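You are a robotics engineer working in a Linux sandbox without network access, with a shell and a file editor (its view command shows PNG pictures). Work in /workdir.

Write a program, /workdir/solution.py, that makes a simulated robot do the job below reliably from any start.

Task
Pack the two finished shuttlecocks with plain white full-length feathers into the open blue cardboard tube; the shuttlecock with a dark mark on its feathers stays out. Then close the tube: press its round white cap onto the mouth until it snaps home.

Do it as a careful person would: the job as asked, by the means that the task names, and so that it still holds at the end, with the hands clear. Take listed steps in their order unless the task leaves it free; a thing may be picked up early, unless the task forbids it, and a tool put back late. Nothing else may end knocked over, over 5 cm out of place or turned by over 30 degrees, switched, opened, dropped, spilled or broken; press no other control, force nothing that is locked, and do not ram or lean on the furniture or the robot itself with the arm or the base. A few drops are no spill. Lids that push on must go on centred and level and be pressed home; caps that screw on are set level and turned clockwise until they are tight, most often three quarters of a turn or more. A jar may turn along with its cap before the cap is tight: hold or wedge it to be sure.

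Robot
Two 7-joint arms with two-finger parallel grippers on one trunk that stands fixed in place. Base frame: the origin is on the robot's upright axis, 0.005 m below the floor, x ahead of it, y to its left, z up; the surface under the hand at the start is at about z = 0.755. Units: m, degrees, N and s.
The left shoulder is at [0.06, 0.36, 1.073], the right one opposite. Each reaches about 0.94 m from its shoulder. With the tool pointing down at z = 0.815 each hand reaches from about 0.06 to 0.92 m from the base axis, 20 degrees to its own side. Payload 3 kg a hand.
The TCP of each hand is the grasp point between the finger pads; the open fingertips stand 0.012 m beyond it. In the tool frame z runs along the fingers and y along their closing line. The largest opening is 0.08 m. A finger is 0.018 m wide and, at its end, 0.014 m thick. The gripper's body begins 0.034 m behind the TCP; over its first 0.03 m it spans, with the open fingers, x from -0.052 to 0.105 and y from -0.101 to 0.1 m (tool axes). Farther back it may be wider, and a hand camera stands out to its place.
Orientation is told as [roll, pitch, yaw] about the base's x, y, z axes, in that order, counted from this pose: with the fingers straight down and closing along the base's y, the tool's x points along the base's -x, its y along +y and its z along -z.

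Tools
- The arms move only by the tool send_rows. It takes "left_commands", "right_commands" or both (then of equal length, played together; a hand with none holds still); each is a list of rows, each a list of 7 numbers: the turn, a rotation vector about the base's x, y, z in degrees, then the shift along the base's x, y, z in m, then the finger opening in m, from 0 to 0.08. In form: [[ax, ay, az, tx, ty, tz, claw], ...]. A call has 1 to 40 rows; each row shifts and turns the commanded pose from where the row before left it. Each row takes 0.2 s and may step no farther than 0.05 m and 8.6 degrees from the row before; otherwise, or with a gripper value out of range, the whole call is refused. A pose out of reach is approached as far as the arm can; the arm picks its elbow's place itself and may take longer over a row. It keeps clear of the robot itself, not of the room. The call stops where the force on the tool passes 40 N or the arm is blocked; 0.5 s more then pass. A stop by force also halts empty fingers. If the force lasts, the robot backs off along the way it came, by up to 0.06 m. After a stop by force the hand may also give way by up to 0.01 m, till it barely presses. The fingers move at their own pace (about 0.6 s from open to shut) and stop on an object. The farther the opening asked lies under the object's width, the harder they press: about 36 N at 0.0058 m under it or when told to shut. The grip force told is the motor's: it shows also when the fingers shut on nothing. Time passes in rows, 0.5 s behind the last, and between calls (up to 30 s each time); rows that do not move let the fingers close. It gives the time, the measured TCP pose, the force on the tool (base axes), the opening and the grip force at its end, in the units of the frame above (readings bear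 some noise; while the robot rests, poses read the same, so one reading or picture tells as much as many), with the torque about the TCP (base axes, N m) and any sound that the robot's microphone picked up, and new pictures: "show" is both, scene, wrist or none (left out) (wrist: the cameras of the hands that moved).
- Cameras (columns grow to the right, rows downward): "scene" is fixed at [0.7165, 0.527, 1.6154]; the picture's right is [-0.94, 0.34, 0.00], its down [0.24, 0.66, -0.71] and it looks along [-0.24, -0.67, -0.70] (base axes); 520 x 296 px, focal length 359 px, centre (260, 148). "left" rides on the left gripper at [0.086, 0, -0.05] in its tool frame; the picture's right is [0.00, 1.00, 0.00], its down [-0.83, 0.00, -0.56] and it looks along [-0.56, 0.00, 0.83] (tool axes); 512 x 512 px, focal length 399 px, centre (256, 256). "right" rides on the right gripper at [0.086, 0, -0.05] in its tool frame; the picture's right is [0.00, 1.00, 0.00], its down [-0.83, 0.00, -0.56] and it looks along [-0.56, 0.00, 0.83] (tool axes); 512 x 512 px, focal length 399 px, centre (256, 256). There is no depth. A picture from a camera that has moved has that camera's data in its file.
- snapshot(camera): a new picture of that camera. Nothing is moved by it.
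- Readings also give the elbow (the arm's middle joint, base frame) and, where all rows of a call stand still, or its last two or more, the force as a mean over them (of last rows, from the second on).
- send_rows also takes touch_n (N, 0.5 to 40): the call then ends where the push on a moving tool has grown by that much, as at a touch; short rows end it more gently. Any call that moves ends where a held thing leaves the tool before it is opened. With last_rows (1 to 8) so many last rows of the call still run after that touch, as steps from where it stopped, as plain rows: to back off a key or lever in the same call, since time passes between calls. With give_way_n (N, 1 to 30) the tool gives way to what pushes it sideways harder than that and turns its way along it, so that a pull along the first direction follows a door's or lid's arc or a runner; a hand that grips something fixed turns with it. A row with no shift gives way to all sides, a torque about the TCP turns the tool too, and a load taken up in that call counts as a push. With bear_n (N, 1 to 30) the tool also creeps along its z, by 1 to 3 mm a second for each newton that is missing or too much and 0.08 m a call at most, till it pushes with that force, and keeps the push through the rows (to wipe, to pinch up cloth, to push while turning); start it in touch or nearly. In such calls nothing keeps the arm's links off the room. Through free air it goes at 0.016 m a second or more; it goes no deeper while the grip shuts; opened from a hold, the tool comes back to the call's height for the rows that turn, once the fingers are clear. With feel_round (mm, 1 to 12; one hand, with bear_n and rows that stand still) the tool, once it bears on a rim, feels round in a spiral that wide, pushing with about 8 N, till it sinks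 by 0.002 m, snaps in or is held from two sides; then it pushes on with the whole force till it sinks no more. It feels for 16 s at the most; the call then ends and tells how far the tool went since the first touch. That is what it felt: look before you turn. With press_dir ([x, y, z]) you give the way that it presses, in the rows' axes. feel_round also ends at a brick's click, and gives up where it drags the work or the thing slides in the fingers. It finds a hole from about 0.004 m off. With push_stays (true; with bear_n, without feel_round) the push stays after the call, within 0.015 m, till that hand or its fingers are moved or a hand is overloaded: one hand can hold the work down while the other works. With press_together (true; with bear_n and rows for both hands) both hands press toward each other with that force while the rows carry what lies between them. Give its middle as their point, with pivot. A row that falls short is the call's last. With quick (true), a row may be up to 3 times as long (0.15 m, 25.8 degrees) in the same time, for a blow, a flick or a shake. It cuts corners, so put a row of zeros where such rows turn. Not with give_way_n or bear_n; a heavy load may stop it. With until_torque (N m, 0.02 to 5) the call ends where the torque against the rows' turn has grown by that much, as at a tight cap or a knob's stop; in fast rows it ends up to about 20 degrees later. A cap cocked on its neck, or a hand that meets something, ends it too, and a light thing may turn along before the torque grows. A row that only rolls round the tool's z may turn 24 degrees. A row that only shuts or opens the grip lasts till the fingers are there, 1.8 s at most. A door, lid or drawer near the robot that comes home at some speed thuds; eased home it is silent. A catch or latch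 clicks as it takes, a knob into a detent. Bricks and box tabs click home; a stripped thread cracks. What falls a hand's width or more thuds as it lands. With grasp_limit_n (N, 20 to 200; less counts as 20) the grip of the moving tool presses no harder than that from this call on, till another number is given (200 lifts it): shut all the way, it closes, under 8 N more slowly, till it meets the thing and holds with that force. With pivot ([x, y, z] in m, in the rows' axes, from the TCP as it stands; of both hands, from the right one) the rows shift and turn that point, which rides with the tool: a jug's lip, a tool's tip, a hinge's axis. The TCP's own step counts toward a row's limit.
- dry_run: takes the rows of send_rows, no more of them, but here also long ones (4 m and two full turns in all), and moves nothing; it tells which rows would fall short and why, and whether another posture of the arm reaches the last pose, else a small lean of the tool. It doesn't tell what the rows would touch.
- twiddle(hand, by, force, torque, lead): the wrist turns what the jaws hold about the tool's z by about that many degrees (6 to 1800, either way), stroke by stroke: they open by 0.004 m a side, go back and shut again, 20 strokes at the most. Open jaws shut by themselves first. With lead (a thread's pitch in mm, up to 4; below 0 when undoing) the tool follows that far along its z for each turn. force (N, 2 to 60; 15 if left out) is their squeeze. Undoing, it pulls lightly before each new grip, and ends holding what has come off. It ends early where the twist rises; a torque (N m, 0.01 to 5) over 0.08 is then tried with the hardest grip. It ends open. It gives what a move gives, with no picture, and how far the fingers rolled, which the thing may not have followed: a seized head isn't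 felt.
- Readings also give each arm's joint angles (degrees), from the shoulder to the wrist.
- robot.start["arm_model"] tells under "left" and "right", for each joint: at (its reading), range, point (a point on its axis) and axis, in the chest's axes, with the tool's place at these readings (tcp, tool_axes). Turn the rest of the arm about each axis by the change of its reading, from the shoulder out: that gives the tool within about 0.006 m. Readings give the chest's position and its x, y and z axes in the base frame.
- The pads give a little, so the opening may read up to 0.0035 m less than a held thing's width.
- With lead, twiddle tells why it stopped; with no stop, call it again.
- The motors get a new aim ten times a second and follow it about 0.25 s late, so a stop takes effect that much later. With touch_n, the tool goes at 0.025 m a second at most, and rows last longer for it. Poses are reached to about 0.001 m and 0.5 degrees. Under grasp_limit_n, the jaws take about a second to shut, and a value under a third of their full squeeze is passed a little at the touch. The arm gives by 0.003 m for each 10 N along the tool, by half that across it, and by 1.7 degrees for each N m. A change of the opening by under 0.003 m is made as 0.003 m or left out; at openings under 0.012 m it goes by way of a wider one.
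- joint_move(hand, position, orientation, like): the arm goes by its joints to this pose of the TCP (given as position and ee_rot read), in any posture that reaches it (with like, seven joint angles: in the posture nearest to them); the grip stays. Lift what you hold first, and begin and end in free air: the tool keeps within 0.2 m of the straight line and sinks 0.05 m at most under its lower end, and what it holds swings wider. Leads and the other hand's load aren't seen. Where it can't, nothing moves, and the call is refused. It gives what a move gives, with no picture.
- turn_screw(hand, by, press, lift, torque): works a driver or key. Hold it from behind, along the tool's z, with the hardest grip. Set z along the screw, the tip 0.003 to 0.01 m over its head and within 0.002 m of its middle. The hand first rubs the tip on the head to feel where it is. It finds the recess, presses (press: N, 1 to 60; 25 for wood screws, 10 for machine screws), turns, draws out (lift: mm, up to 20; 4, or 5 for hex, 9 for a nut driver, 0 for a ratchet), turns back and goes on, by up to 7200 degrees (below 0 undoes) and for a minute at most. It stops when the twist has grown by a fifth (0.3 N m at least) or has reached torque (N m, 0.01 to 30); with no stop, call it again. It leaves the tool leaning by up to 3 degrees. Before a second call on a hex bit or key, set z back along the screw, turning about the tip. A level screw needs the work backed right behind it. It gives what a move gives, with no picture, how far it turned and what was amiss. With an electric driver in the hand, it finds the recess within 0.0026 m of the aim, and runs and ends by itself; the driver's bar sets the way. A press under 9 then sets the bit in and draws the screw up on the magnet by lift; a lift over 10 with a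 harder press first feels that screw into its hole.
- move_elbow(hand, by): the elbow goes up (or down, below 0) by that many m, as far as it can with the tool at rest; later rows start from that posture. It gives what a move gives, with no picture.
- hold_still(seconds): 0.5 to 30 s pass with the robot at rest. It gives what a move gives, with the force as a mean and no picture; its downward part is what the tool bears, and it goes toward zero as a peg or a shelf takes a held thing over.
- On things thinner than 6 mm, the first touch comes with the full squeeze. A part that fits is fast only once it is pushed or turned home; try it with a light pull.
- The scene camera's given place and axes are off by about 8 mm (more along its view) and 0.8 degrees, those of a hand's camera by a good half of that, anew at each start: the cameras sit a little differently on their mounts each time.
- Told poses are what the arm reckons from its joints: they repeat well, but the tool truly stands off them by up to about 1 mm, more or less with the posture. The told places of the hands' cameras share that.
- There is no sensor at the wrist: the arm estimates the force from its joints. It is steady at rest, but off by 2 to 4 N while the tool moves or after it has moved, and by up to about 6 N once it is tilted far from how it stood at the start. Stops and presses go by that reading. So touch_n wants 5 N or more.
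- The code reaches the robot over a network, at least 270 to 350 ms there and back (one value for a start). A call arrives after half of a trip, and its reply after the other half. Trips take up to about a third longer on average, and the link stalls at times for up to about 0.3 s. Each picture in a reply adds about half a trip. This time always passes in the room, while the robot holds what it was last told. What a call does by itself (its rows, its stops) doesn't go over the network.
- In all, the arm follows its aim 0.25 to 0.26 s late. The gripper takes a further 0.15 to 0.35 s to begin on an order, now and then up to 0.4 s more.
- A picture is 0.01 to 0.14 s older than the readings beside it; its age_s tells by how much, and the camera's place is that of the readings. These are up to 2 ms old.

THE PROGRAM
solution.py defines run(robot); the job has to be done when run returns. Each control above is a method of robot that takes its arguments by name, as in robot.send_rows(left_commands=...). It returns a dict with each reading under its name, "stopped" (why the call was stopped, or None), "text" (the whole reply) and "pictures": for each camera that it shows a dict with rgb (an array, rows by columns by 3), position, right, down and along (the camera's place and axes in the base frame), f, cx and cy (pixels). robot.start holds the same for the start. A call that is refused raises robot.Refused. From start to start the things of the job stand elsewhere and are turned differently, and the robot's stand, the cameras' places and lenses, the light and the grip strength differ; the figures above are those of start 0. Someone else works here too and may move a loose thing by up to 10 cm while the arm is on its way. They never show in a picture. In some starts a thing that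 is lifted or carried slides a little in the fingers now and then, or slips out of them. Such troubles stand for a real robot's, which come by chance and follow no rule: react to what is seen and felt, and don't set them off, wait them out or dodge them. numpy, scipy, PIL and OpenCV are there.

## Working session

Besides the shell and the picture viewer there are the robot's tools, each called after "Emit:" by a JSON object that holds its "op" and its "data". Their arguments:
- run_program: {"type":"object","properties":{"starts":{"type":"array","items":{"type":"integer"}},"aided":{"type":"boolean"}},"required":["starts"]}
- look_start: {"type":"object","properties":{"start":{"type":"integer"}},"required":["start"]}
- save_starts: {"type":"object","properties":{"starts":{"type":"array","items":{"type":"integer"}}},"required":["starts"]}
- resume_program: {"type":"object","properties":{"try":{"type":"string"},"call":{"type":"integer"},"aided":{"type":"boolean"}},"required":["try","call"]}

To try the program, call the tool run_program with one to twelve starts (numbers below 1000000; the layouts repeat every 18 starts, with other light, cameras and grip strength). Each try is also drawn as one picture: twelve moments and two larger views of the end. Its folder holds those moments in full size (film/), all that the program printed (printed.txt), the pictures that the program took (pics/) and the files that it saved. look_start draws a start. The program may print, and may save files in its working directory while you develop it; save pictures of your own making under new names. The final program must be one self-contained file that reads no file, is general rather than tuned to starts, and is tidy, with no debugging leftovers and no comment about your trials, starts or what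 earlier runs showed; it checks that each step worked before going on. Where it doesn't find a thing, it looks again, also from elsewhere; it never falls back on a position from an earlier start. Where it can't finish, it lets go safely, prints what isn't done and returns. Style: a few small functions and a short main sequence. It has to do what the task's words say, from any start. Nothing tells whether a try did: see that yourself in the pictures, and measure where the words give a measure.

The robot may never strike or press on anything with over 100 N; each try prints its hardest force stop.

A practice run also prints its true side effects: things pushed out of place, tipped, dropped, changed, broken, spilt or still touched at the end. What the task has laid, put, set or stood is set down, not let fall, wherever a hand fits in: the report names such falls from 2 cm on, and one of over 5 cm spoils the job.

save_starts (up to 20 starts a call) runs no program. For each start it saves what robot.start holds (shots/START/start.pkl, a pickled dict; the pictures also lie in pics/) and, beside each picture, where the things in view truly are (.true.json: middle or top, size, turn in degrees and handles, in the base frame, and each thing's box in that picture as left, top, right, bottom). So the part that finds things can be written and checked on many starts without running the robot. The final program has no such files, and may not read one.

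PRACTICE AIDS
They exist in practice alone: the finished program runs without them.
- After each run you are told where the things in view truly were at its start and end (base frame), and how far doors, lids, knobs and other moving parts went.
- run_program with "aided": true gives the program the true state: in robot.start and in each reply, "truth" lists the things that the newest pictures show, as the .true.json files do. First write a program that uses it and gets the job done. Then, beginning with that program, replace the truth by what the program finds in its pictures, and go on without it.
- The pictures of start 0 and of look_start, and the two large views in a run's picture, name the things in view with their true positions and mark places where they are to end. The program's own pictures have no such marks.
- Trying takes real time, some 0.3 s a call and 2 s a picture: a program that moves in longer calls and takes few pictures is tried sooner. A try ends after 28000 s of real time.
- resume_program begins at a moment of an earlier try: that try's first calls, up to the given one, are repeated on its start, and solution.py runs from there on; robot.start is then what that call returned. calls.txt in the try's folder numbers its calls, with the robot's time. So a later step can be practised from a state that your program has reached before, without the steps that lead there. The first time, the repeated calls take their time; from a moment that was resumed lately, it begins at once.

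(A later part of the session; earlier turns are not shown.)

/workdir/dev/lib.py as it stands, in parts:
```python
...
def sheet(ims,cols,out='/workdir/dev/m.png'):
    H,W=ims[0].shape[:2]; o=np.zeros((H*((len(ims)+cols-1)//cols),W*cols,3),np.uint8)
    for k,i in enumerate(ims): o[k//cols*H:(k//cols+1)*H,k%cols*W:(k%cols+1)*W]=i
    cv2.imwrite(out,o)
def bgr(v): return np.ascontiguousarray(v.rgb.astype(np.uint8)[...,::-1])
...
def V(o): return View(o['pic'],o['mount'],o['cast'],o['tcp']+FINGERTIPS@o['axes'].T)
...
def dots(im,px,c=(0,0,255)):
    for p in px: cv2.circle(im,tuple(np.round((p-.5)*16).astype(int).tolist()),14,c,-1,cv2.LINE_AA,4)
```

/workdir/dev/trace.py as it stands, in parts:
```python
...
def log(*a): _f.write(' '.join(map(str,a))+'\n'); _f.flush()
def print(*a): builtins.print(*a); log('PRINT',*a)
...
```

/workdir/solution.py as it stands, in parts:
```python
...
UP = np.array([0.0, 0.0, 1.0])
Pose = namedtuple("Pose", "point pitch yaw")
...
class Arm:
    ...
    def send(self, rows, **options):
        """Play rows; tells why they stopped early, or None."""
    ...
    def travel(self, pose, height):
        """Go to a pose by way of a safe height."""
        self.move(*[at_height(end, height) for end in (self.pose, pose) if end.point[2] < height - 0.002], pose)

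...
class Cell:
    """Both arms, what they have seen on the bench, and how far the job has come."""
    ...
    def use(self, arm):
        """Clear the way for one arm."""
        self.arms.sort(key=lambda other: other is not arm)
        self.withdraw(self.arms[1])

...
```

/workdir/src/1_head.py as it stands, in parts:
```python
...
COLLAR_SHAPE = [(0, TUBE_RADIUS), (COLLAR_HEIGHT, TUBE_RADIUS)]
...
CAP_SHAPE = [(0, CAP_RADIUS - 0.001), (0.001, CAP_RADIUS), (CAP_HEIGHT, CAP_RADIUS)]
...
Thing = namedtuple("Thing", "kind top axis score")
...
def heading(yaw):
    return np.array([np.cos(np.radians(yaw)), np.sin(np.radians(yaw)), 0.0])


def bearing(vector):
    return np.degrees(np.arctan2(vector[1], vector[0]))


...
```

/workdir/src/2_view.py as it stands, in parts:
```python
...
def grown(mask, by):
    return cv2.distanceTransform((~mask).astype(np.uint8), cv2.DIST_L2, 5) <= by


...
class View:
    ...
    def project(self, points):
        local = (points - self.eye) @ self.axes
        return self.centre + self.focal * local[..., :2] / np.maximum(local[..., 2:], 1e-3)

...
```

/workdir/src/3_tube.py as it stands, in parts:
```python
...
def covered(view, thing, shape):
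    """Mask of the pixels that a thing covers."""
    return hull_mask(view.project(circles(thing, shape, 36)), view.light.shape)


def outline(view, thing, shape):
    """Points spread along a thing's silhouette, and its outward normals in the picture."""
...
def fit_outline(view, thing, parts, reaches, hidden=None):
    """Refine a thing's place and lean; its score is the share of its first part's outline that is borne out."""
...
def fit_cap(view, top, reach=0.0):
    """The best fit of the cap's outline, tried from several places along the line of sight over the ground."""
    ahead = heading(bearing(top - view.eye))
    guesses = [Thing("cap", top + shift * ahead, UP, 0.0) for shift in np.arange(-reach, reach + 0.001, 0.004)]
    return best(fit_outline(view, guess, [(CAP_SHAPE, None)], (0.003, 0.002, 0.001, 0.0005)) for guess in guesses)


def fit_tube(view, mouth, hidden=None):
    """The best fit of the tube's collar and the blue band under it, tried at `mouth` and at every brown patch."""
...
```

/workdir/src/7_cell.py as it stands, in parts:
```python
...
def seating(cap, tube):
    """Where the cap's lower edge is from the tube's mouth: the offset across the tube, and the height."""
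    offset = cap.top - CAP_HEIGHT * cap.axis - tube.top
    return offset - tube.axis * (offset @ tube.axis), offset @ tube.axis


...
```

Emit:
{"op": "run_program", "data": {"starts": [199,207,214,204,206,209,198,200,202,203,205,208], "aided": true}}

```text
start 199: the program ran to its end; ended at 167 s after 85 calls; force stops 0; side effects: none; picture: runs/019_start199/film.png
truly, at the start (base frame, m): shuttlecock middle [0.463, 0.105, 0.802], turned 24.0 degrees; shuttlecock tube middle [0.857, -0.013, 0.875], turned -84.0 degrees; shuttlecock middle [0.772, -0.146, 0.802], turned 131.0 degrees
truly, at the end (base frame, m): shuttlecock tube middle [0.857, -0.013, 0.875], turned -84.0 degrees
Done: the plain shuttlecocks are in the tube and the cap has snapped home.

start 207: the program ran to its end; ended at 220 s after 124 calls; force stops 0; side effects: none; picture: runs/019_start207/film.png
truly, at the start (base frame, m): shuttlecock middle [0.412, 0.118, 0.794], turned 152.0 degrees; shuttlecock tube middle [0.821, 0.02, 0.866], turned -93.0 degrees; shuttlecock middle [0.514, 0.205, 0.794], turned -21.0 degrees
truly, at the end (base frame, m): shuttlecock tube middle [0.821, 0.02, 0.866], turned -92.0 degrees
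Done: the plain shuttlecocks are in the tube and the cap has snapped home.

start 214: the program ran to its end; ended at 170 s after 82 calls; force stops 0; side effects: none; picture: runs/019_start214/film.png
truly, at the start (base frame, m): shuttlecock middle [0.75, -0.057, 0.791], turned -13.0 degrees; shuttlecock tube middle [0.84, 0.075, 0.864], turned 97.0 degrees; shuttlecock middle [0.472, 0.165, 0.791], turned 120.0 degrees
truly, at the end (base frame, m): shuttlecock tube middle [0.84, 0.075, 0.864], turned 97.0 degrees
Done: the plain shuttlecocks are in the tube and the cap has snapped home.

start 204: the program ran to its end; ended at 156 s after 81 calls; force stops 0; side effects: none; picture: runs/019_start204/film.png
truly, at the start (base frame, m): shuttlecock middle [0.699, 0.107, 0.798], turned -1.0 degrees; shuttlecock tube middle [0.796, -0.057, 0.871], turned -74.0 degrees; shuttlecock middle [0.512, -0.083, 0.798], turned 140.0 degrees
truly, at the end (base frame, m): shuttlecock tube middle [0.797, -0.057, 0.871], turned -74.0 degrees
Done: the plain shuttlecocks are in the tube and the cap has snapped home.

start 206: the program ran to its end; ended at 168 s after 84 calls; force stops 0; side effects: none; picture: runs/019_start206/film.png
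truly, at the start (base frame, m): shuttlecock middle [0.537, 0.093, 0.796], turned -155.0 degrees; shuttlecock tube middle [0.774, 0.032, 0.868], turned -48.0 degrees; shuttlecock middle [0.63, 0.125, 0.796], turned 177.0 degrees
truly, at the end (base frame, m): shuttlecock tube middle [0.774, 0.032, 0.868], turned -48.0 degrees
Done: the plain shuttlecocks are in the tube and the cap has snapped home.

start 209: the program ran to its end; ended at 179 s after 90 calls; force stops 0; side effects: none; picture: runs/019_start209/film.png
truly, at the start (base frame, m): shuttlecock middle [0.575, 0.201, 0.794], turned -56.0 degrees; shuttlecock tube middle [0.792, 0.061, 0.866], turned -125.0 degrees; shuttlecock middle [0.446, 0.012, 0.794], turned 171.0 degrees
truly, at the end (base frame, m): shuttlecock tube middle [0.793, 0.06, 0.866], turned -125.0 degrees
Done: the plain shuttlecocks are in the tube and the cap has snapped home.

start 198: the program ran to its end; ended at 203 s after 101 calls; force stops 0; side effects: none; picture: runs/019_start198/film.png
truly, at the start (base frame, m): shuttlecock middle [0.488, 0.161, 0.792], turned -38.0 degrees; shuttlecock tube middle [0.775, -0.131, 0.865], turned 76.0 degrees; shuttlecock middle [0.567, -0.033, 0.792], turned -56.0 degrees
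truly, at the end (base frame, m): shuttlecock tube middle [0.776, -0.131, 0.865], turned 76.0 degrees
Setback: the cap did not come between the fingers
Done: the plain shuttlecocks are in the tube and the cap has snapped home.

start 200: the program ran to its end; ended at 165 s after 86 calls; force stops 0; side effects: none; picture: runs/019_start200/film.png
truly, at the start (base frame, m): shuttlecock middle [0.43, 0.256, 0.794], turned 131.0 degrees; shuttlecock tube middle [0.578, 0.183, 0.866], turned -19.0 degrees; shuttlecock middle [0.448, 0.06, 0.794], turned 173.0 degrees
truly, at the end (base frame, m): shuttlecock tube middle [0.579, 0.183, 0.866], turned -19.0 degrees; tube cap middle [0.579, 0.183, 0.978], turned -73.0 degrees
Done: the plain shuttlecocks are in the tube and the cap has snapped home.

start 202: the program ran to its end; ended at 150 s after 85 calls; force stops 0; side effects: none; picture: runs/019_start202/film.png
truly, at the start (base frame, m): shuttlecock middle [0.598, 0.12, 0.792], turned 12.0 degrees; shuttlecock tube middle [0.644, -0.099, 0.865], turned 175.0 degrees; shuttlecock middle [0.517, 0.024, 0.792], turned -101.0 degrees
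truly, at the end (base frame, m): shuttlecock tube middle [0.644, -0.099, 0.865], turned 175.0 degrees; feather middle [0.533, -0.435, 0.768], turned 171.0 degrees
Done: the plain shuttlecocks are in the tube and the cap has snapped home.

start 203: the program ran to its end; ended at 178 s after 92 calls; force stops 0; side effects: none; picture: runs/019_start203/film.png
truly, at the start (base frame, m): shuttlecock middle [0.53, 0.206, 0.793], turned -69.0 degrees; shuttlecock tube middle [0.754, -0.218, 0.866], turned 20.0 degrees; shuttlecock middle [0.455, -0.095, 0.793], turned -147.0 degrees
truly, at the end (base frame, m): shuttlecock tube middle [0.755, -0.218, 0.866], turned 19.0 degrees; feather middle [0.521, -0.53, 0.769], turned 169.0 degrees; feather middle [0.523, -0.513, 0.768], turned 151.0 degrees; feather middle [0.494, -0.516, 0.761], turned -129.0 degrees; feather middle [0.512, -0.493, 0.762], turned 147.0 degrees; feather middle [0.545, -0.532, 0.77], turned 178.0 degrees; feather middle [0.539, -0.503, 0.765], turned -160.0 degrees; feather middle [0.524, -0.54, 0.763], turned 120.0 degrees
Done: the plain shuttlecocks are in the tube and the cap has snapped home.

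start 205: the program ran to its end; ended at 169 s after 96 calls; force stops 0; side effects: none; picture: runs/019_start205/film.png
truly, at the start (base frame, m): shuttlecock middle [0.436, 0.275, 0.798], turned 155.0 degrees; shuttlecock tube middle [0.622, 0.153, 0.87], turned -113.0 degrees; shuttlecock middle [0.434, 0.036, 0.798], turned 52.0 degrees
truly, at the end (base frame, m): shuttlecock tube middle [0.622, 0.153, 0.87], turned -113.0 degrees; tube cap middle [0.622, 0.153, 0.981], turned -77.0 degrees
Done: the plain shuttlecocks are in the tube and the cap has snapped home.

start 208: the program ran to its end; ended at 177 s after 98 calls; force stops 0; side effects: none; picture: runs/019_start208/film.png
truly, at the start (base frame, m): shuttlecock middle [0.701, 0.312, 0.799], turned 29.0 degrees; shuttlecock tube middle [0.658, 0.115, 0.872], turned 115.0 degrees; shuttlecock middle [0.693, 0.218, 0.799], turned 95.0 degrees
truly, at the end (base frame, m): shuttlecock tube middle [0.658, 0.115, 0.872], turned 115.0 degrees; feather middle [0.501, -0.413, 0.775], turned 172.0 degrees; feather middle [0.497, -0.447, 0.768], turned -143.0 degrees; feather middle [0.525, -0.413, 0.776], turned -178.0 degrees; feather middle [0.507, -0.446, 0.769], turned -148.0 degrees; feather middle [0.473, -0.401, 0.768], turned -125.0 degrees; feather middle [0.505, -0.422, 0.769], turned 123.0 degrees; feather middle [0.502, -0.395, 0.774], turned 154.0 degrees; feather middle [0.49, -0.443, 0.759], turned -173.0 degrees; feather middle [0.508, -0.428, 0.766], turned 162.0 degrees; feather middle [0.53, -0.44, 0.766], turned 171.0 degrees; feather middle [0.527, -0.41, 0.771], turned 149.0 degrees; feather middle [0.538, -0.405, 0.773], turned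 169.0 degrees; feather middle [0.493, -0.427, 0.759], turned -175.0 degrees; feather middle [0.517, -0.385, 0.771], turned -157.0 degrees; feather middle [0.53, -0.416, 0.767], turned -173.0 degrees
Done: the plain shuttlecocks are in the tube and the cap has snapped home.
```

```bash
cd /workdir && cat > dev/s.py <<'E'
import sys,glob,re
for p in sys.argv[1:]:
  for d in sorted(glob.glob(p)):
    L=open(d+'/log.txt').read().split('\n')
    tags=[l.split()[2] for l in L if l.startswith('LOOK')]
    last=[l for l in L if l.startswith('LOOK')][-1]
    print(d[5:],''.join({'survey':'s','inspect_tube':'T','approach':'a','carry_to_tube':'c','pack_shuttlecock':'P ','take_cap':'k','seat_cap':'e','press_cap':'Z','seek_tube':'?'}.get(t,'#') for t in tags), re.findall(r'heard: (\w+)',' '.join(L)), last[last.index(') 0.0')+7:].replace("'","").replace(' ','')[:200])
E
python3 dev/s.py 'runs/019_*'; grep -n "take_cap" -B3 -A3 runs/019_start198/log.txt | cut -c1-330 | head -50
```

```text
019_start198 ssTaacP ssTaacP ssTaakssTaakkceeeeZ ['snap'] 9[(cock,[0.776,-0.129,0.821],2),(tube,[0.776,-0.131,0.865],0),(cock,[0.776,-0.13,0.796],2),(cap,[0.776,-0.131,0.976],0)]
019_start199 ssTaacP ssTaacP ssTaakkceeeeeZ ['snap'] [(cock,[0.854,-0.015,0.806],5),(tube,[0.857,-0.013,0.875],0),(cock,[0.855,-0.014,0.831],4),(cap,[0.857,-0.013,0.986],0)]
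019_start200 ssTaacP ssTaacP ssTaakkceeeeeeZ ['thud', 'snap'] [(cock,[0.578,0.185,0.798],3),(tube,[0.579,0.183,0.866],0),(cock,[0.579,0.185,0.823],3),(cap,[0.579,0.183,0.978],0)]
019_start202 ssTaacP ssTaacP ssTaakkceeeeeeZ ['thud', 'snap'] 4[(cock,[0.643,-0.093,0.821],8),(tube,[0.644,-0.099,0.865],0),(cock,[0.642,-0.091,0.796],10),(cap,[0.644,-0.099,0.976],0)]
019_start203 ssTaacP ssTaacP ssTaakkceeeeeeeeZ ['thud', 'snap'] 6[(cock,[0.754,-0.219,0.822],2),(tube,[0.755,-0.218,0.866],0),(cock,[0.752,-0.219,0.797],3),(cap,[0.755,-0.218,0.977],0)]
019_start204 ssTaacP ssTaacP ssTaakkceeeZ ['snap'] [(cock,[0.796,-0.056,0.828],1),(tube,[0.797,-0.057,0.871],0),(cock,[0.796,-0.055,0.803],2),(cap,[0.797,-0.057,0.982],0)]
019_start205 ssTaacP ssTaacP ssTaakkceeeeeeeeeeeZ ['snap'] [(cock,[0.62,0.154,0.827],2),(tube,[0.622,0.153,0.87],0),(cock,[0.62,0.153,0.802],2),(cap,[0.622,0.153,0.981],0)]
019_start206 ssTaacP ssTaacP ssTaakkceeeeZ ['thud', 'snap'] [(cock,[0.771,0.033,0.8],5),(tube,[0.774,0.032,0.868],0),(cock,[0.773,0.033,0.825],3),(cap,[0.774,0.032,0.979],0)]
019_start207 ssTaacP ssTaacP ssTaakkceeeeeeeeeeeeeeeeeeeeeeeeeZ ['thud', 'snap'] 9[(cock,[0.819,0.023,0.798],4),(tube,[0.821,0.02,0.866],0),(cock,[0.82,0.021,0.823],3),(cap,[0.821,0.02,0.977],0)]
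019_start208 ssTaacP ssTaacP ssTaakkceeeeeeeeeeeZ ['snap'] 5[(cock,[0.657,0.115,0.828],2),(tube,[0.658,0.115,0.872],0),(cock,[0.656,0.115,0.803],3),(cap,[0.658,0.115,0.983],0)]
019_start209 ssTaaccP ssTaacP ssTaakkceeeeeeZ ['snap'] 9[(cock,[0.791,0.06,0.823],3),(tube,[0.793,0.06,0.866],0),(cock,[0.789,0.061,0.798],4),(cap,[0.793,0.06,0.977],0)]
019_start214 ssTaacP ssTaacP ssTaakkceeeZ ['thud', 'snap'] 1[(cock,[0.841,0.076,0.82],2),(tube,[0.84,0.075,0.864],0),(cock,[0.841,0.077,0.795],3),(cap,[0.84,0.075,0.975],0)]
62-   tube_has_moved -> False
63-   find_things -> [<cap [577.6, -147.2, 763.6] ax[0.0, 0.0] 0.98>]
64-   approach -> [right, <cap [577.6, -147.2, 763.6] ax[0.0, 0.0] 0.98>, P([577.6, -147.2, 763.6],0,13), 0]
65:LOOK 19 take_cap right P([548.3, -154.0, 762.6],0,12) 0.0797 [('cock', [0.776, -0.129, 0.821], 2), ('tube', [0.775, -0.131, 0.865], 0), ('cock', [0.776, -0.13, 0.796], 2), (' cap', [0.578, -0.148, 0.757], 0)]
66-PRINT Setback: the cap did not come between the fingers
67-LOOK 20 survey right P([499.0, -129.4, 1220.1],12,-0) 0.0797 [('cock', [0.776, -0.129, 0.821], 2), ('tube', [0.775, -0.131, 0.865], 0), ('cock', [0.776, -0.13, 0.796], 2)]
68-LOOK 21 survey left P([500.6, 130.0, 1220.0],12,0) 0.0799 [('cock', [0.776, -0.129, 0.821], 2), ('tube', [0.775, -0.131, 0.865], 0), ('cock', [0.776, -0.13, 0.796], 2)]
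--
82-   tube_has_moved -> False
83-   find_things -> [<cap [578.1, -147.4, 763.5] ax[0.0, 0.0] 0.98>]
84-   approach -> [right, <cap [578.1, -147.4, 763.5] ax[0.0, 0.0] 0.98>, P([578.1, -147.4, 763.5],0,12), 0]
85:LOOK 25 take_cap right P([548.8, -153.3, 762.4],0,12) 0.0797 [('cock', [0.776, -0.129, 0.821], 2), ('tube', [0.775, -0.131, 0.865], 0), ('cock', [0.776, -0.13, 0.796], 2), (' cap', [0.578, -0.148, 0.757], 0)]
86:LOOK 26 take_cap right P([577.7, -148.5, 763.7],0,12) 0.0797 [('cock', [0.776, -0.129, 0.821], 2), ('tube', [0.775, -0.131, 0.865], 0), ('cock', [0.776, -0.13, 0.796], 2), (' cap', [0.578, -0.148, 0.757], 0)]
87-LOOK 27 carry_to_tube right P([775.9, -131.7, 1028.8],0,8) 0.0782 [('cock', [0.776, -0.129, 0.821], 2), ('tube', [0.775, -0.131, 0.865], 0), ('cock', [0.776, -0.13, 0.796], 2), (' cap', [0.776, -0.132, 1.022], 0)]
88-   fit_tube -> <tube [775.6, -130.5, 979.1] ax[-0.0, -0.0] 0.51>
89-   carry_to_tube -> P([775.6, -130.5, 1029.5],0,8)
```

View /workdir/runs/019_start207/film.png

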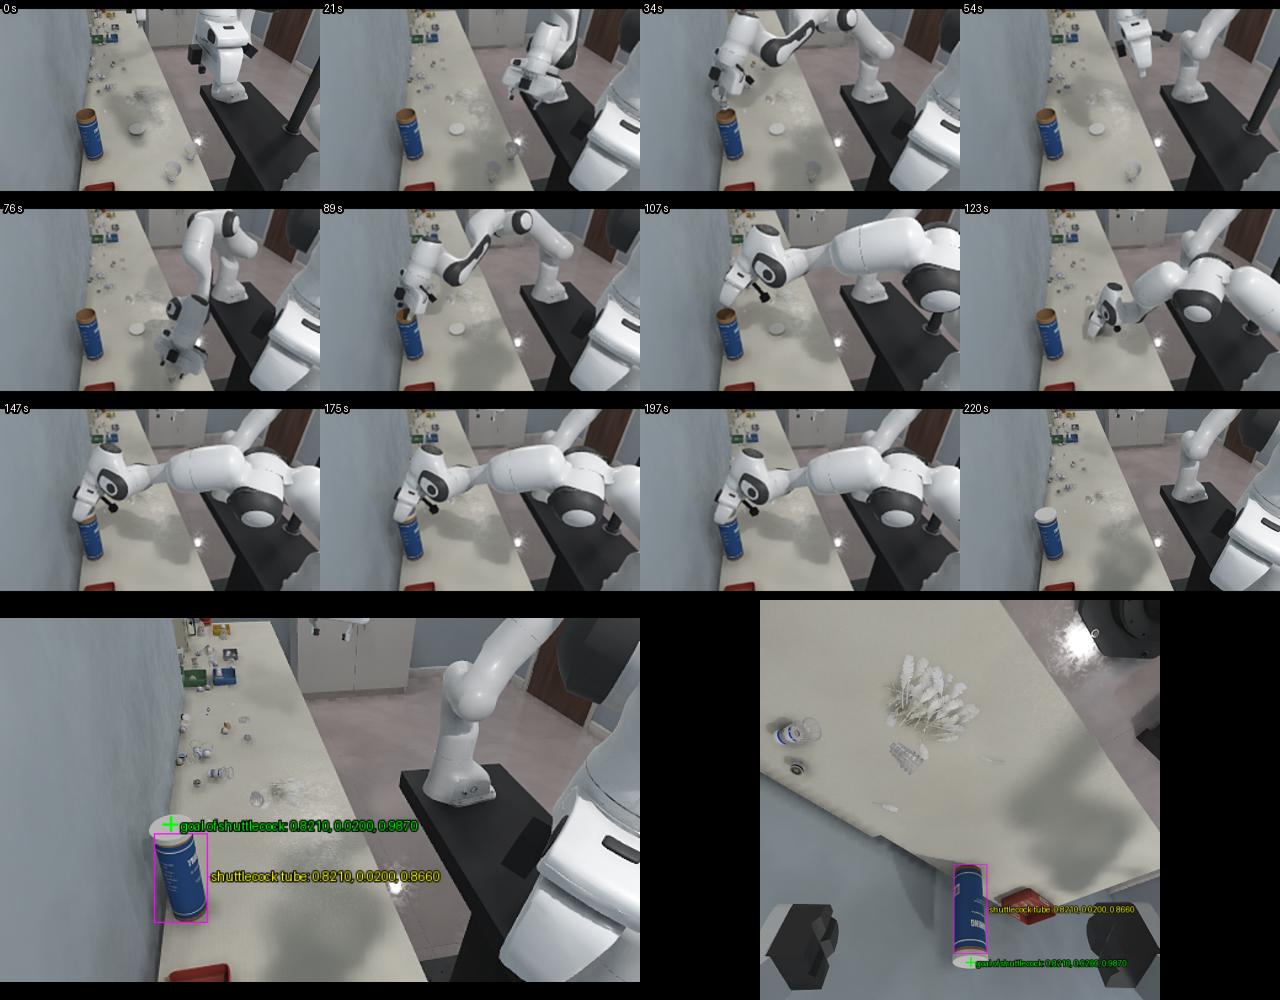

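```bash
cd /workdir && cat > dev/seat.py <<'E'
import sys,re,numpy as np
for d in sys.argv[1:]:
    print(d); prev=None
    L=open(f'runs/{d}/log.txt').read().split('\n')
    for i,l in enumerate(L):
        if 'seat_cap' in l and l.startswith('LOOK'):
            s=[x for x in L[i+1:i+5] if 'seating' in x]; t=[x for x in L[i+1:i+5] if 'fit_tube' in x]
            print(l.split()[1],re.search(r'P\(.*?\)',l)[0],re.search(r"' cap', (.*?)\)",l)[1] if "' cap'" in l else '',(np.array(list(map(float,re.findall(r'-?\d+\.\d*',s[0]))))*1e3).round(1) if s else '', t[0][20:])
        elif 'send_rows' in l: print('   ',l[:200])
E
python3 dev/seat.py 019_start207 019_start205 019_start208; cat > dev/h.py <<'E'
from lib import *
L=pickle.load(open('runs/019_start198/views.pkl','rb')); ims=[]
for k in (19,25):
    v=V(L[k]); c=fit_cap(v,np.array([.5776,-.1472,.7636]),.012); print(c.top*1e3,c.axis,c.score); im=bgr(v); dots(im,v.project(outline(v,c,CAP_SHAPE)[0])[::3]); ims.append(im)
sheet(ims,2)
E
python3 dev/h.py
```

```text
019_start207
    89.2 send_rows ['heard: thud']
22 P([819.8, 20.8, 1030.8],-20,-14) [0.82, 0.021, 1.02], 0 [-0.7  0.7  0.  32.1]  [820.0, 19.9, 980.6] ax[0.0, 0.0] 0.71>
23 P([819.9, 20.0, 1001.3],-20,-14) [0.82, 0.02, 0.992], 0 [-0.9  0.2  0.   4.6]  [820.5, 19.7, 980.3] ax[0.01, -0.0] 0.39>
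24 P([820.9, 19.9, 1001.4],-20,-14) [0.821, 0.02, 0.992], 0 [ 0.1  0.  -0.   4.5]  [820.4, 20.1, 980.4] ax[0.01, -0.0] 0.40>
25 P([821.4, 20.1, 992.1],-20,-14) [0.821, 0.02, 0.983], 9 [ 0.2 -0.1 -0.  -4.4]  [819.8, 20.4, 980.3] ax[0.02, -0.0] 0.38>
26 P([821.7, 19.9, 997.5],-20,-14) [0.821, 0.02, 0.988], 9 [-0.1  0.3  0.   0.5]  [820.3, 20.0, 980.2] ax[0.02, -0.0] 0.39>
27 P([821.7, 20.0, 1002.2],-20,-14) [0.821, 0.02, 0.993], 9 [-0.2  0.1  0.   5.2]  [820.3, 20.1, 980.3] ax[0.01, -0.0] 0.46>
28 P([821.3, 20.0, 1002.7],-28,-14) [0.822, 0.02, 0.993], 1 [ 1.3 -0.8 -0.   5.5]  [820.1, 20.1, 980.2] ax[0.02, -0.0] 0.46>
29 P([820.2, 20.7, 1002.4],-28,-14) [0.821, 0.021, 0.993], 1 [ 0.5  0.3 -0.   5.5]  [820.2, 20.0, 980.3] ax[0.02, -0.0] 0.47>
30 P([819.1, 20.0, 1002.3],-28,-14) [0.82, 0.02, 0.993], 1 [-0.7 -0.5  0.   5.5]  [820.4, 20.2, 980.0] ax[0.02, -0.0] 0.46>
31 P([820.2, 20.7, 1002.4],-28,-14) [0.821, 0.021, 0.993], 1 [ 0.6  0.4 -0.   5.5]  [820.1, 20.0, 980.4] ax[0.02, -0.0] 0.46>
32 P([818.9, 20.7, 1002.1],-28,-14) [0.82, 0.021, 0.993], 1 [-0.5  0.5  0.   5.5]  [820.4, 20.0, 980.2] ax[0.02, -0.0] 0.45>
33 P([820.2, 20.0, 1002.2],-28,-14) [0.821, 0.02, 0.993], 1 [ 0.3 -0.6 -0.   5.5]  [820.2, 19.9, 980.3] ax[0.02, -0.0] 0.46>
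34 P([820.1, 20.0, 1002.3],-28,-14) [0.821, 0.02, 0.993], 1 [ 0.3 -0.6 -0.   5.4]  [820.2, 20.0, 980.3] ax[0.02, -0.0] 0.46>
35 P([819.1, 21.1, 1002.1],-28,-14) [0.82, 0.021, 0.993], 1 [-0.5  0.5  0.   5.4]  [820.1, 20.1, 980.3] ax[0.02, -0.0] 0.45>
36 P([820.3, 21.0, 1002.5],-28,-14) [0.821, 0.021, 0.993], 1 [ 0.5  0.3 -0.   5.4]  [820.2, 20.3, 980.3] ax[0.02, -0.0] 0.46>
37 P([820.4, 20.4, 996.9],-28,-14) [0.821, 0.02, 0.988], 2 [ 0.9  0.6 -0.   0.2]  [819.9, 19.6, 980.0] ax[0.02, -0.01] 0.39>
38 P([820.5, 20.7, 997.9],-28,-14) [0.821, 0.02, 0.988], 1 [ 0.4  0.2 -0.   1.2]  [820.3, 20.0, 980.2] ax[0.02, -0.0] 0.41>
39 P([819.5, 20.9, 997.7],-28,-14) [0.82, 0.021, 0.988], 1 [-0.5  0.3  0.   1.2]  [820.5, 20.0, 980.1] ax[0.02, -0.0] 0.40>
40 P([820.3, 20.7, 998.1],-28,-14) [0.821, 0.02, 0.988], 1 [ 0.5  0.1 -0.   1. ]  [820.4, 20.0, 980.3] ax[0.02, -0.0] 0.41>
41 P([820.3, 19.9, 1002.8],-28,-14) [0.821, 0.02, 0.993], 1 [ 0.3 -0.4 -0.   6.8]  [820.3, 20.3, 980.4] ax[0.01, -0.0] 0.47>
42 P([819.2, 20.3, 1000.4],-28,-14) [0.82, 0.02, 0.991], 1 [-0.8 -0.1  0.   4.1]  [820.4, 20.2, 980.1] ax[0.02, -0.0] 0.42>
43 P([820.6, 20.3, 999.8],-28,-14) [0.821, 0.02, 0.991], 1 [-4.3  4.1  0.1  3.7]  [820.5, 19.9, 980.0] ax[0.02, -0.0] 0.39>
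44 P([824.5, 16.5, 1000.2],-28,-14) [0.826, 0.016, 0.991], 1 [ 4.9 -3.9 -0.1  3.4]  [820.2, 20.1, 980.4] ax[0.01, -0.0] 0.47>
45 P([819.4, 20.5, 999.5],-28,-14) [0.821, 0.02, 0.991], 1 [-0.3  0.1  0.   4.1]  [820.5, 20.0, 980.3] ax[0.02, -0.0] 0.42>
46 P([820.3, 19.9, 988.0],-28,-14) [0.821, 0.02, 0.979], 0 [ 0.4 -0.5 -0.  -9. ]  [820.8, 19.8, 980.4] ax[0.02, -0.0] 0.35>
    209.0 send_rows ['heard: snap', "stopped in row 24 (left hand): the force on the tool changed by as much as was asked; the commanded pose now lies on the row's line, as far along as the tool got"]
019_start205
22 P([620.5, 153.3, 1034.6],-0,-10) [0.621, 0.154, 1.028], 0 [ 0.1  0.3 -0.  36.4]  [621.0, 153.1, 984.0] ax[-0.0, 0.0] 0.49>
23 P([620.4, 153.4, 1002.0],-0,-10) [0.621, 0.154, 0.995], 0 [-0.4  0.3 -0.   3. ]  [621.2, 152.9, 985.2] ax[-0.0, -0.0] 0.31>
24 P([621.7, 152.6, 1002.2],-0,-10) [0.622, 0.153, 0.995], 0 [ 0.9 -0.3  0.   3.1]  [620.8, 153.2, 984.9] ax[-0.0, -0.0] 0.33>
25 P([620.3, 153.4, 1002.4],-0,-10) [0.621, 0.154, 0.995], 0 [-0.4  0.3 -0.   3.2]  [621.1, 153.1, 985.0] ax[-0.0, 0.0] 0.31>
26 P([620.7, 152.3, 1002.3],-0,-10) [0.621, 0.153, 0.995], 0 [-0.2 -0.7 -0.   3.2]  [621.1, 153.1, 984.9] ax[-0.0, -0.0] 0.31>
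27 P([620.9, 153.3, 1002.7],-0,-10) [0.622, 0.154, 0.995], 0 [ 0.5  0.7 -0.   3. ]  [621.0, 152.9, 984.9] ax[-0.0, 0.0] 0.33>
28 P([620.6, 152.3, 1002.2],-0,-10) [0.621, 0.153, 0.995], 0 [-0.3 -0.6 -0.   3.1]  [620.9, 153.1, 984.9] ax[-0.0, -0.0] 0.31>
29 P([620.4, 153.5, 1002.2],-0,-10) [0.621, 0.154, 0.995], 0 [-0.6  0.4  0.   3.1]  [621.2, 152.9, 984.9] ax[0.0, -0.0] 0.30>
30 P([621.2, 152.7, 1002.1],-0,-10) [0.622, 0.153, 0.995], 0 [ 0.7 -0.3 -0.   3. ]  [621.2, 152.9, 984.7] ax[0.0, -0.0] 0.32>
31 P([620.3, 153.5, 1002.1],-0,-10) [0.621, 0.154, 0.995], 0 [-0.5  0.4 -0.   3. ]  [621.0, 153.1, 984.8] ax[-0.0, -0.0] 0.31>
32 P([621.2, 153.3, 989.5],-0,-10) [0.622, 0.153, 0.983], 0 [ 0.3  0.  -0.  -9.2]  [621.3, 153.3, 984.3] ax[0.0, -0.0] 0.18>
    159.5 send_rows ['heard: snap', "stopped in row 22 (left hand): the force on the tool changed by as much as was asked; the commanded pose now lies on the row's line, as far along as the tool got"]
019_start208
22 P([657.2, 115.5, 1037.3],0,-12) [0.658, 0.115, 1.029], 0 [-0.1 -0.4  0.  36.3]  [657.9, 115.4, 986.2] ax[-0.0, 0.0] 0.52>
23 P([657.7, 115.7, 1005.5],0,-12) [0.658, 0.116, 0.998], 0 [0.3 0.4 0.  4. ]  [657.7, 115.4, 986.8] ax[-0.0, 0.0] 0.33>
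24 P([657.3, 115.0, 1005.5],0,-12) [0.658, 0.115, 0.998], 0 [-0.1 -0.5 -0.   4. ]  [657.8, 115.2, 987.0] ax[-0.0, 0.0] 0.32>
25 P([657.5, 115.9, 1005.5],0,-12) [0.658, 0.116, 0.998], 0 [0.3 0.5 0.  4. ]  [657.7, 115.1, 986.9] ax[-0.0, 0.0] 0.33>
26 P([657.2, 115.1, 1005.5],0,-12) [0.658, 0.115, 0.998], 0 [-0.2 -0.5 -0.   4.2]  [658.1, 115.4, 986.7] ax[-0.0, 0.0] 0.33>
27 P([657.9, 116.0, 1005.7],0,-12) [0.658, 0.116, 0.998], 0 [0.3 0.5 0.  4.1]  [657.7, 115.4, 986.7] ax[-0.0, 0.0] 0.33>
28 P([657.3, 115.1, 1005.4],0,-12) [0.658, 0.115, 0.998], 0 [-0.1 -0.4 -0.   4.1]  [657.7, 115.3, 986.9] ax[-0.0, -0.0] 0.33>
29 P([657.4, 115.2, 1001.6],0,-12) [0.658, 0.115, 0.994], 0 [-0.1 -0.5 -0.   0.1]  [657.8, 115.6, 986.7] ax[-0.0, -0.0] 0.29>
30 P([657.4, 115.1, 1003.5],0,-12) [0.658, 0.115, 0.996], 0 [-0.1 -0.3 -0.   2.1]  [657.9, 115.3, 986.8] ax[-0.0, 0.0] 0.31>
31 P([657.3, 115.1, 1003.5],0,-12) [0.658, 0.115, 0.996], 0 [-0.1 -0.3 -0.   2. ]  [657.9, 115.3, 987.0] ax[-0.0, -0.0] 0.31>
32 P([657.2, 115.1, 992.0],-0,-12) [0.658, 0.115, 0.984], 0 [-0.4 -0.2  0.  -9. ]  [658.0, 115.3, 986.2] ax[0.0, -0.0] 0.17>
    167.4 send_rows ['heard: snap', "stopped in row 22 (left hand): the force on the tool changed by as much as was asked; the commanded pose now lies on the row's line, as far along as the tool got"]
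[ 578.72 -147.23  762.59] [-0.01  0.04  1.  ] 0.3
[ 578.33 -147.33  763.31] [0.02 0.   1.  ] 0.38125
```

View /workdir/dev/m.png

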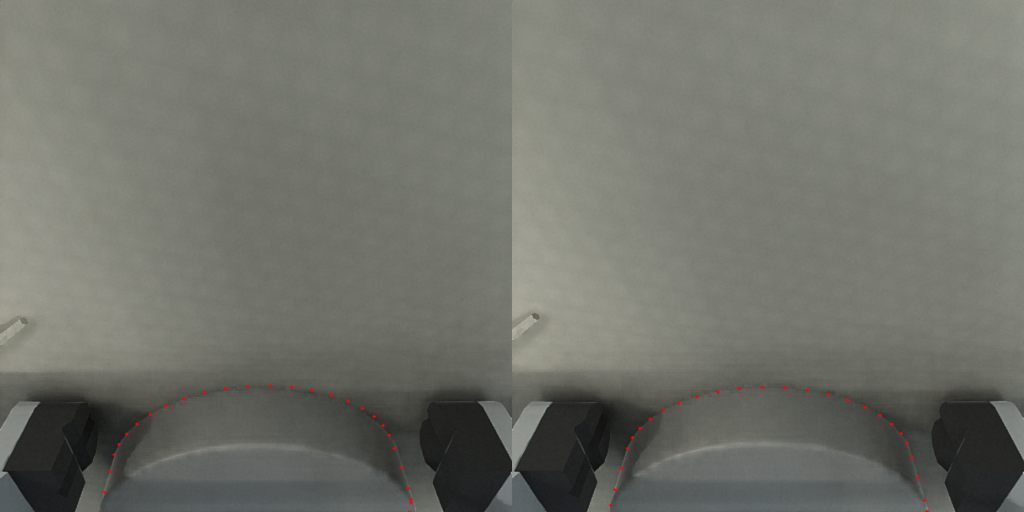

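```bash
cd /workdir && cat > dev/exp1.py <<'E'

def run(robot):
    np.set_printoptions(precision=1,suppress=True,linewidth=200)
    cell=Cell(robot); a=cell.arms[0]; cell.use(a); rng=np.random.default_rng(0)
    for pose in (Pose(np.array([.80,.02,1.06]),-25,-14),Pose(np.array([.62,.15,1.04]),0,-10)):
        a.travel(pose,1.1)
        for mode in ('direct','tiny','dither','dither_slow','slow'):
            E=[]
            for i in range(10):
                d=np.append(rng.uniform(-1,1,2)*(.0003 if mode=='tiny' else .0007),0); p=a.tcp
                row=lambda v:[0,0,0,*map(float,v),.08]
                if mode in('direct','tiny'): a.send([row(d)])
                if mode=='slow': a.send([row(d/4)]*4+[row(0*d)]*2)
                if mode=='dither': a.send([row(d+.005*UP),row(0*d),row(-.0025*UP),row(-.0025*UP)])
                if mode=='dither_slow': a.send([row(d+.005*UP),row(0*d)]+[row(-.001*UP)]*5+[row(0*d)]*2)
                E.append(np.r_[d[:2],(a.tcp-p)]*1e3)
            E=np.array(E); r=E[:,2:4]-E[:,:2]
            print(mode,'resid rms %.2f'%np.sqrt((r**2).sum(1).mean()),'cum sd %.2f'%np.sqrt(np.cumsum(r,0).var(0).sum()),'gain %.2f'%((E[:,:2]*E[:,2:4]).sum()/(E[:,:2]**2).sum()), 'cum',np.cumsum(r,0).T.round(1).tolist())
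E
cat src/*.py dev/exp1.py > solution.py
```

```text
(no output)
```

Emit:
{"op": "run_program", "data": {"starts": [207,205], "aided": true}}

```text
start 207: the program ran to its end; ended at 185 s after 103 calls; force stops 0; side effects: none; picture: runs/020_start207/film.png
truly, at the start (base frame, m): shuttlecock middle [0.412, 0.118, 0.794], turned 152.0 degrees; shuttlecock tube middle [0.821, 0.02, 0.866], turned -93.0 degrees; shuttlecock middle [0.514, 0.205, 0.794], turned -21.0 degrees
truly, at the end (base frame, m): shuttlecock middle [0.412, 0.118, 0.794], turned 152.0 degrees; shuttlecock tube middle [0.821, 0.02, 0.866], turned -93.0 degrees; shuttlecock middle [0.514, 0.205, 0.794], turned -21.0 degrees; spoilt feather middle [0.751, 0.283, 0.758], turned -88.0 degrees; spoilt feather middle [0.776, 0.28, 0.758], turned -85.0 degrees; waste tray middle [0.784, 0.269, 0.769], turned -88.0 degrees; spoilt feather middle [0.793, 0.276, 0.758], turned -88.0 degrees; spoilt feather middle [0.816, 0.273, 0.758], turned -85.0 degrees; tube cap middle [0.625, -0.106, 0.758], turned -88.0 degrees
direct resid rms 0.62 cum sd 0.36 gain 1.28 cum [[0.7, 0.3, 0.9, 0.8, 0.7, 0.2, 0.4, 0.3, 0.6, 0.8], [0.6, 0.4, 0.5, 0.2, 0.6, 0.1, 0.7, -0.1, 0.1, 0.1]]
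tiny resid rms 0.43 cum sd 0.37 gain 1.17 cum [[-0.7, -0.7, -0.8, 0.1, -0.2, -0.4, -0.1, -0.1, -0.2, -0.5], [0.0, -0.1, 0.0, -0.3, -0.4, -0.4, -0.4, -0.4, -0.7, -0.6]]
dither resid rms 0.47 cum sd 0.29 gain 1.06 cum [[-0.1, -0.0, 0.1, -0.2, 0.3, -0.1, 0.2, 0.3, -0.2, 0.1], [0.4, 0.8, 0.9, 0.8, 1.0, 1.0, 0.3, 0.7, 0.9, 0.7]]
dither_slow resid rms 0.50 cum sd 0.40 gain 1.05 cum [[0.1, -0.3, -0.0, -0.5, -0.6, 0.2, 0.2, 0.1, -0.1, -0.5], [0.3, 0.4, 0.1, 0.1, -0.1, 0.3, -0.4, -0.3, -0.0, -0.1]]
slow resid rms 0.66 cum sd 0.53 gain 0.78 cum [[0.7, 0.7, 1.0, 0.6, 1.2, 0.7, 0.5, -0.1, 0.5, -0.1], [-0.2, -0.6, -0.0, 0.5, 0.1, 0.4, -0.1, 0.5, 0.6, 0.1]]
direct resid rms 0.58 cum sd 0.46 gain 0.84 cum [[-0.1, -0.5, -0.2, 0.1, 0.7, 0.5, -0.1, -0.4, 0.1, 0.4], [0.1, -0.5, -0.6, -0.2, -0.6, 0.1, -0.3, -0.2, 0.0, -0.8]]
tiny resid rms 0.28 cum sd 0.24 gain 0.32 cum [[0.2, -0.1, 0.1, -0.2, 0.1, -0.0, -0.2, -0.1, -0.3, 0.2], [0.1, 0.1, 0.3, 0.5, 0.6, 0.5, 0.5, 0.6, 0.5, 0.7]]
dither resid rms 0.57 cum sd 0.40 gain 0.99 cum [[-0.1, -0.8, -0.5, 0.4, 0.0, 0.2, -0.2, -0.1, 0.1, 0.1], [-0.2, -0.8, -0.3, -0.6, -0.2, -0.2, -0.2, -0.5, -0.2, -0.8]]
dither_slow resid rms 0.55 cum sd 0.38 gain 0.75 cum [[-0.0, -0.0, -0.4, -0.1, -0.3, -0.2, -0.0, -0.7, -0.7, -0.4], [0.1, 0.7, 0.3, -0.1, 0.5, -0.1, 0.2, -0.1, 0.3, -0.2]]
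slow resid rms 0.57 cum sd 0.46 gain 0.70 cum [[-0.5, -0.0, -0.3, -0.2, -0.2, 0.2, 0.2, 0.6, 0.2, 0.6], [0.4, 0.1, 0.6, 0.0, -0.1, -0.1, 0.4, 0.1, -0.0, 0.8]]

start 205: the program ran to its end; ended at 179 s after 103 calls; force stops 0; side effects: none; picture: runs/020_start205/film.png
truly, at the start (base frame, m): shuttlecock middle [0.436, 0.275, 0.798], turned 155.0 degrees; shuttlecock tube middle [0.622, 0.153, 0.87], turned -113.0 degrees; shuttlecock middle [0.434, 0.036, 0.798], turned 52.0 degrees
truly, at the end (base frame, m): shuttlecock middle [0.436, 0.275, 0.798], turned 155.0 degrees; shuttlecock tube middle [0.622, 0.153, 0.87], turned -113.0 degrees; shuttlecock middle [0.434, 0.036, 0.798], turned 52.0 degrees; spoilt feather middle [0.759, 0.306, 0.762], turned -84.0 degrees; spoilt feather middle [0.784, 0.304, 0.762], turned -81.0 degrees; waste tray middle [0.793, 0.294, 0.773], turned -84.0 degrees; spoilt feather middle [0.801, 0.302, 0.762], turned -84.0 degrees; tube cap middle [0.661, -0.091, 0.762], turned -84.0 degrees; spoilt feather middle [0.825, 0.3, 0.762], turned -81.0 degrees
direct resid rms 0.63 cum sd 0.48 gain 0.53 cum [[-0.3, 0.4, -0.1, -0.2, 0.4, -0.0, -0.3, -0.2, 0.2, 0.5], [0.5, 1.1, 0.5, 0.3, -0.0, 0.7, 0.3, -0.3, 0.1, 0.1]]
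tiny resid rms 0.35 cum sd 0.24 gain 1.20 cum [[-0.7, -0.8, -0.9, -0.3, -0.5, -0.5, -0.3, -0.4, -0.3, -0.6], [-0.1, -0.2, -0.1, -0.1, -0.3, -0.2, -0.3, -0.2, -0.5, -0.4]]
dither resid rms 0.40 cum sd 0.28 gain 0.88 cum [[-0.2, -0.3, -0.3, 0.1, -0.2, -0.4, -0.4, -0.3, -0.1, -0.6], [0.2, 0.6, 0.8, 0.7, 0.6, 0.6, 0.2, 0.8, 0.2, 0.4]]
dither_slow resid rms 0.42 cum sd 0.31 gain 0.68 cum [[0.2, 0.1, 0.4, 0.6, 0.5, 0.3, 0.7, 0.6, 0.5, 0.3], [0.3, 0.0, -0.3, 0.1, 0.4, -0.1, 0.1, 0.2, -0.4, -0.2]]
slow resid rms 0.75 cum sd 0.53 gain 1.00 cum [[-0.4, -0.4, 0.8, -0.1, 0.1, 0.6, -0.2, 0.3, 0.5, -0.1], [0.0, -0.4, -0.2, -0.0, 0.8, 0.4, 0.5, 0.0, 0.6, 0.1]]
direct resid rms 0.51 cum sd 0.39 gain 0.77 cum [[0.0, -0.4, -0.1, -0.3, 0.4, 0.2, 0.3, -0.1, 0.4, 0.2], [0.4, -0.2, -0.3, -0.1, -0.5, 0.2, -0.2, -0.1, -0.3, -0.7]]
tiny resid rms 0.20 cum sd 0.26 gain 0.10 cum [[0.2, -0.1, 0.1, -0.1, 0.1, -0.0, -0.2, -0.1, -0.3, -0.5], [0.0, 0.1, 0.3, 0.4, 0.6, 0.5, 0.5, 0.5, 0.5, 0.4]]
dither resid rms 0.57 cum sd 0.40 gain 1.18 cum [[0.6, 1.5, 1.0, 1.2, 1.2, 0.7, 0.9, 1.2, 1.0, 0.5], [-0.2, -0.4, 0.1, 0.0, -0.3, -0.5, -0.0, -0.2, -0.5, -0.8]]
dither_slow resid rms 0.44 cum sd 0.35 gain 0.83 cum [[0.1, 0.3, 0.4, 0.6, 0.1, -0.1, 0.3, 0.1, 0.2, 0.2], [0.1, 0.6, 0.8, 0.2, 0.2, 0.7, 1.0, 0.8, 0.3, 0.4]]
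slow resid rms 0.52 cum sd 0.42 gain 0.47 cum [[-0.5, -0.0, -0.3, -0.2, -0.2, 0.2, 0.2, 0.3, 0.3, 0.6], [0.4, 0.1, 0.6, 0.0, -0.1, -0.1, 0.4, 0.6, -0.1, 0.1]]
```

```bash
cd /workdir && cat > dev/h.py <<'E'
from lib import *
L=pickle.load(open('runs/019_start207/views.pkl','rb')); ims=[]; ih=np.zeros(3)
for k in (24,42,43):
    v=V(L[k]); top=L[k]['tcp']+ih
    ahead = heading(bearing(top - v.eye))
    for sh in np.arange(-.008,.009,.004):
        c=fit_outline(v,Thing('cap',top+sh*ahead,UP,0),[(CAP_SHAPE, None)], (0.003, 0.002, 0.001, 0.0005)); print(k,(c.top-L[k]['tcp'])*1e3,c.axis,c.score)
    c=fit_cap(v,top,.008); ih=c.top-L[k]['tcp'];im=bgr(v); dots(im,v.project(outline(v,c,CAP_SHAPE)[0])[::3])
    t=fit_tube(v,np.array([.8203,.02,.9803]),grown(covered(v,c,CAP_SHAPE),5)); print(seating(c,t)[0]*1e3); dots(im,v.project(outline(v,t,COLLAR_SHAPE)[0])[::3],(0,255,0)); ims.append(im)
sheet(ims,3)
E
python3 dev/h.py
```

```text
24 [-0.22  0.19 -2.54] [0.01 0.   1.  ] 0.98125
24 [-0.22  0.19 -2.54] [0.01 0.   1.  ] 0.98125
24 [-0.22  0.2  -2.54] [0.01 0.   1.  ] 0.975
24 [-0.21  0.19 -2.54] [0.01 0.   1.  ] 0.98125
24 [ 1.7  -0.33 -2.64] [ 0.01 -0.    1.  ] 0.53125
[ 0.14  0.01 -0.  ]
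42 [-3.31  3.17 -1.91] [-0.02  0.02  1.  ] 0.5625
42 [-0.02  0.   -2.48] [-0.04  0.02  1.  ] 0.53125
42 [ 0.52 -0.   -1.39] [-0.    0.01  1.  ] 0.5875
42 [ 0.52  0.   -1.38] [-0.    0.01  1.  ] 0.6125
42 [ 0.51  0.   -1.38] [-0.    0.01  1.  ] 0.6125
[-0.74 -0.09  0.01]
43 [ 0.87 -0.45 -2.49] [0.02 0.01 1.  ] 0.9875
43 [ 0.87 -0.45 -2.5 ] [0.02 0.01 1.  ] 0.9875
43 [ 0.86 -0.45 -2.5 ] [0.02 0.01 1.  ] 0.9875
43 [ 0.87 -0.45 -2.5 ] [0.02 0.01 1.  ] 0.9875
43 [ 0.86 -0.45 -2.49] [0.02 0.01 1.  ] 0.9875
[ 0.59 -0.16 -0.01]
```

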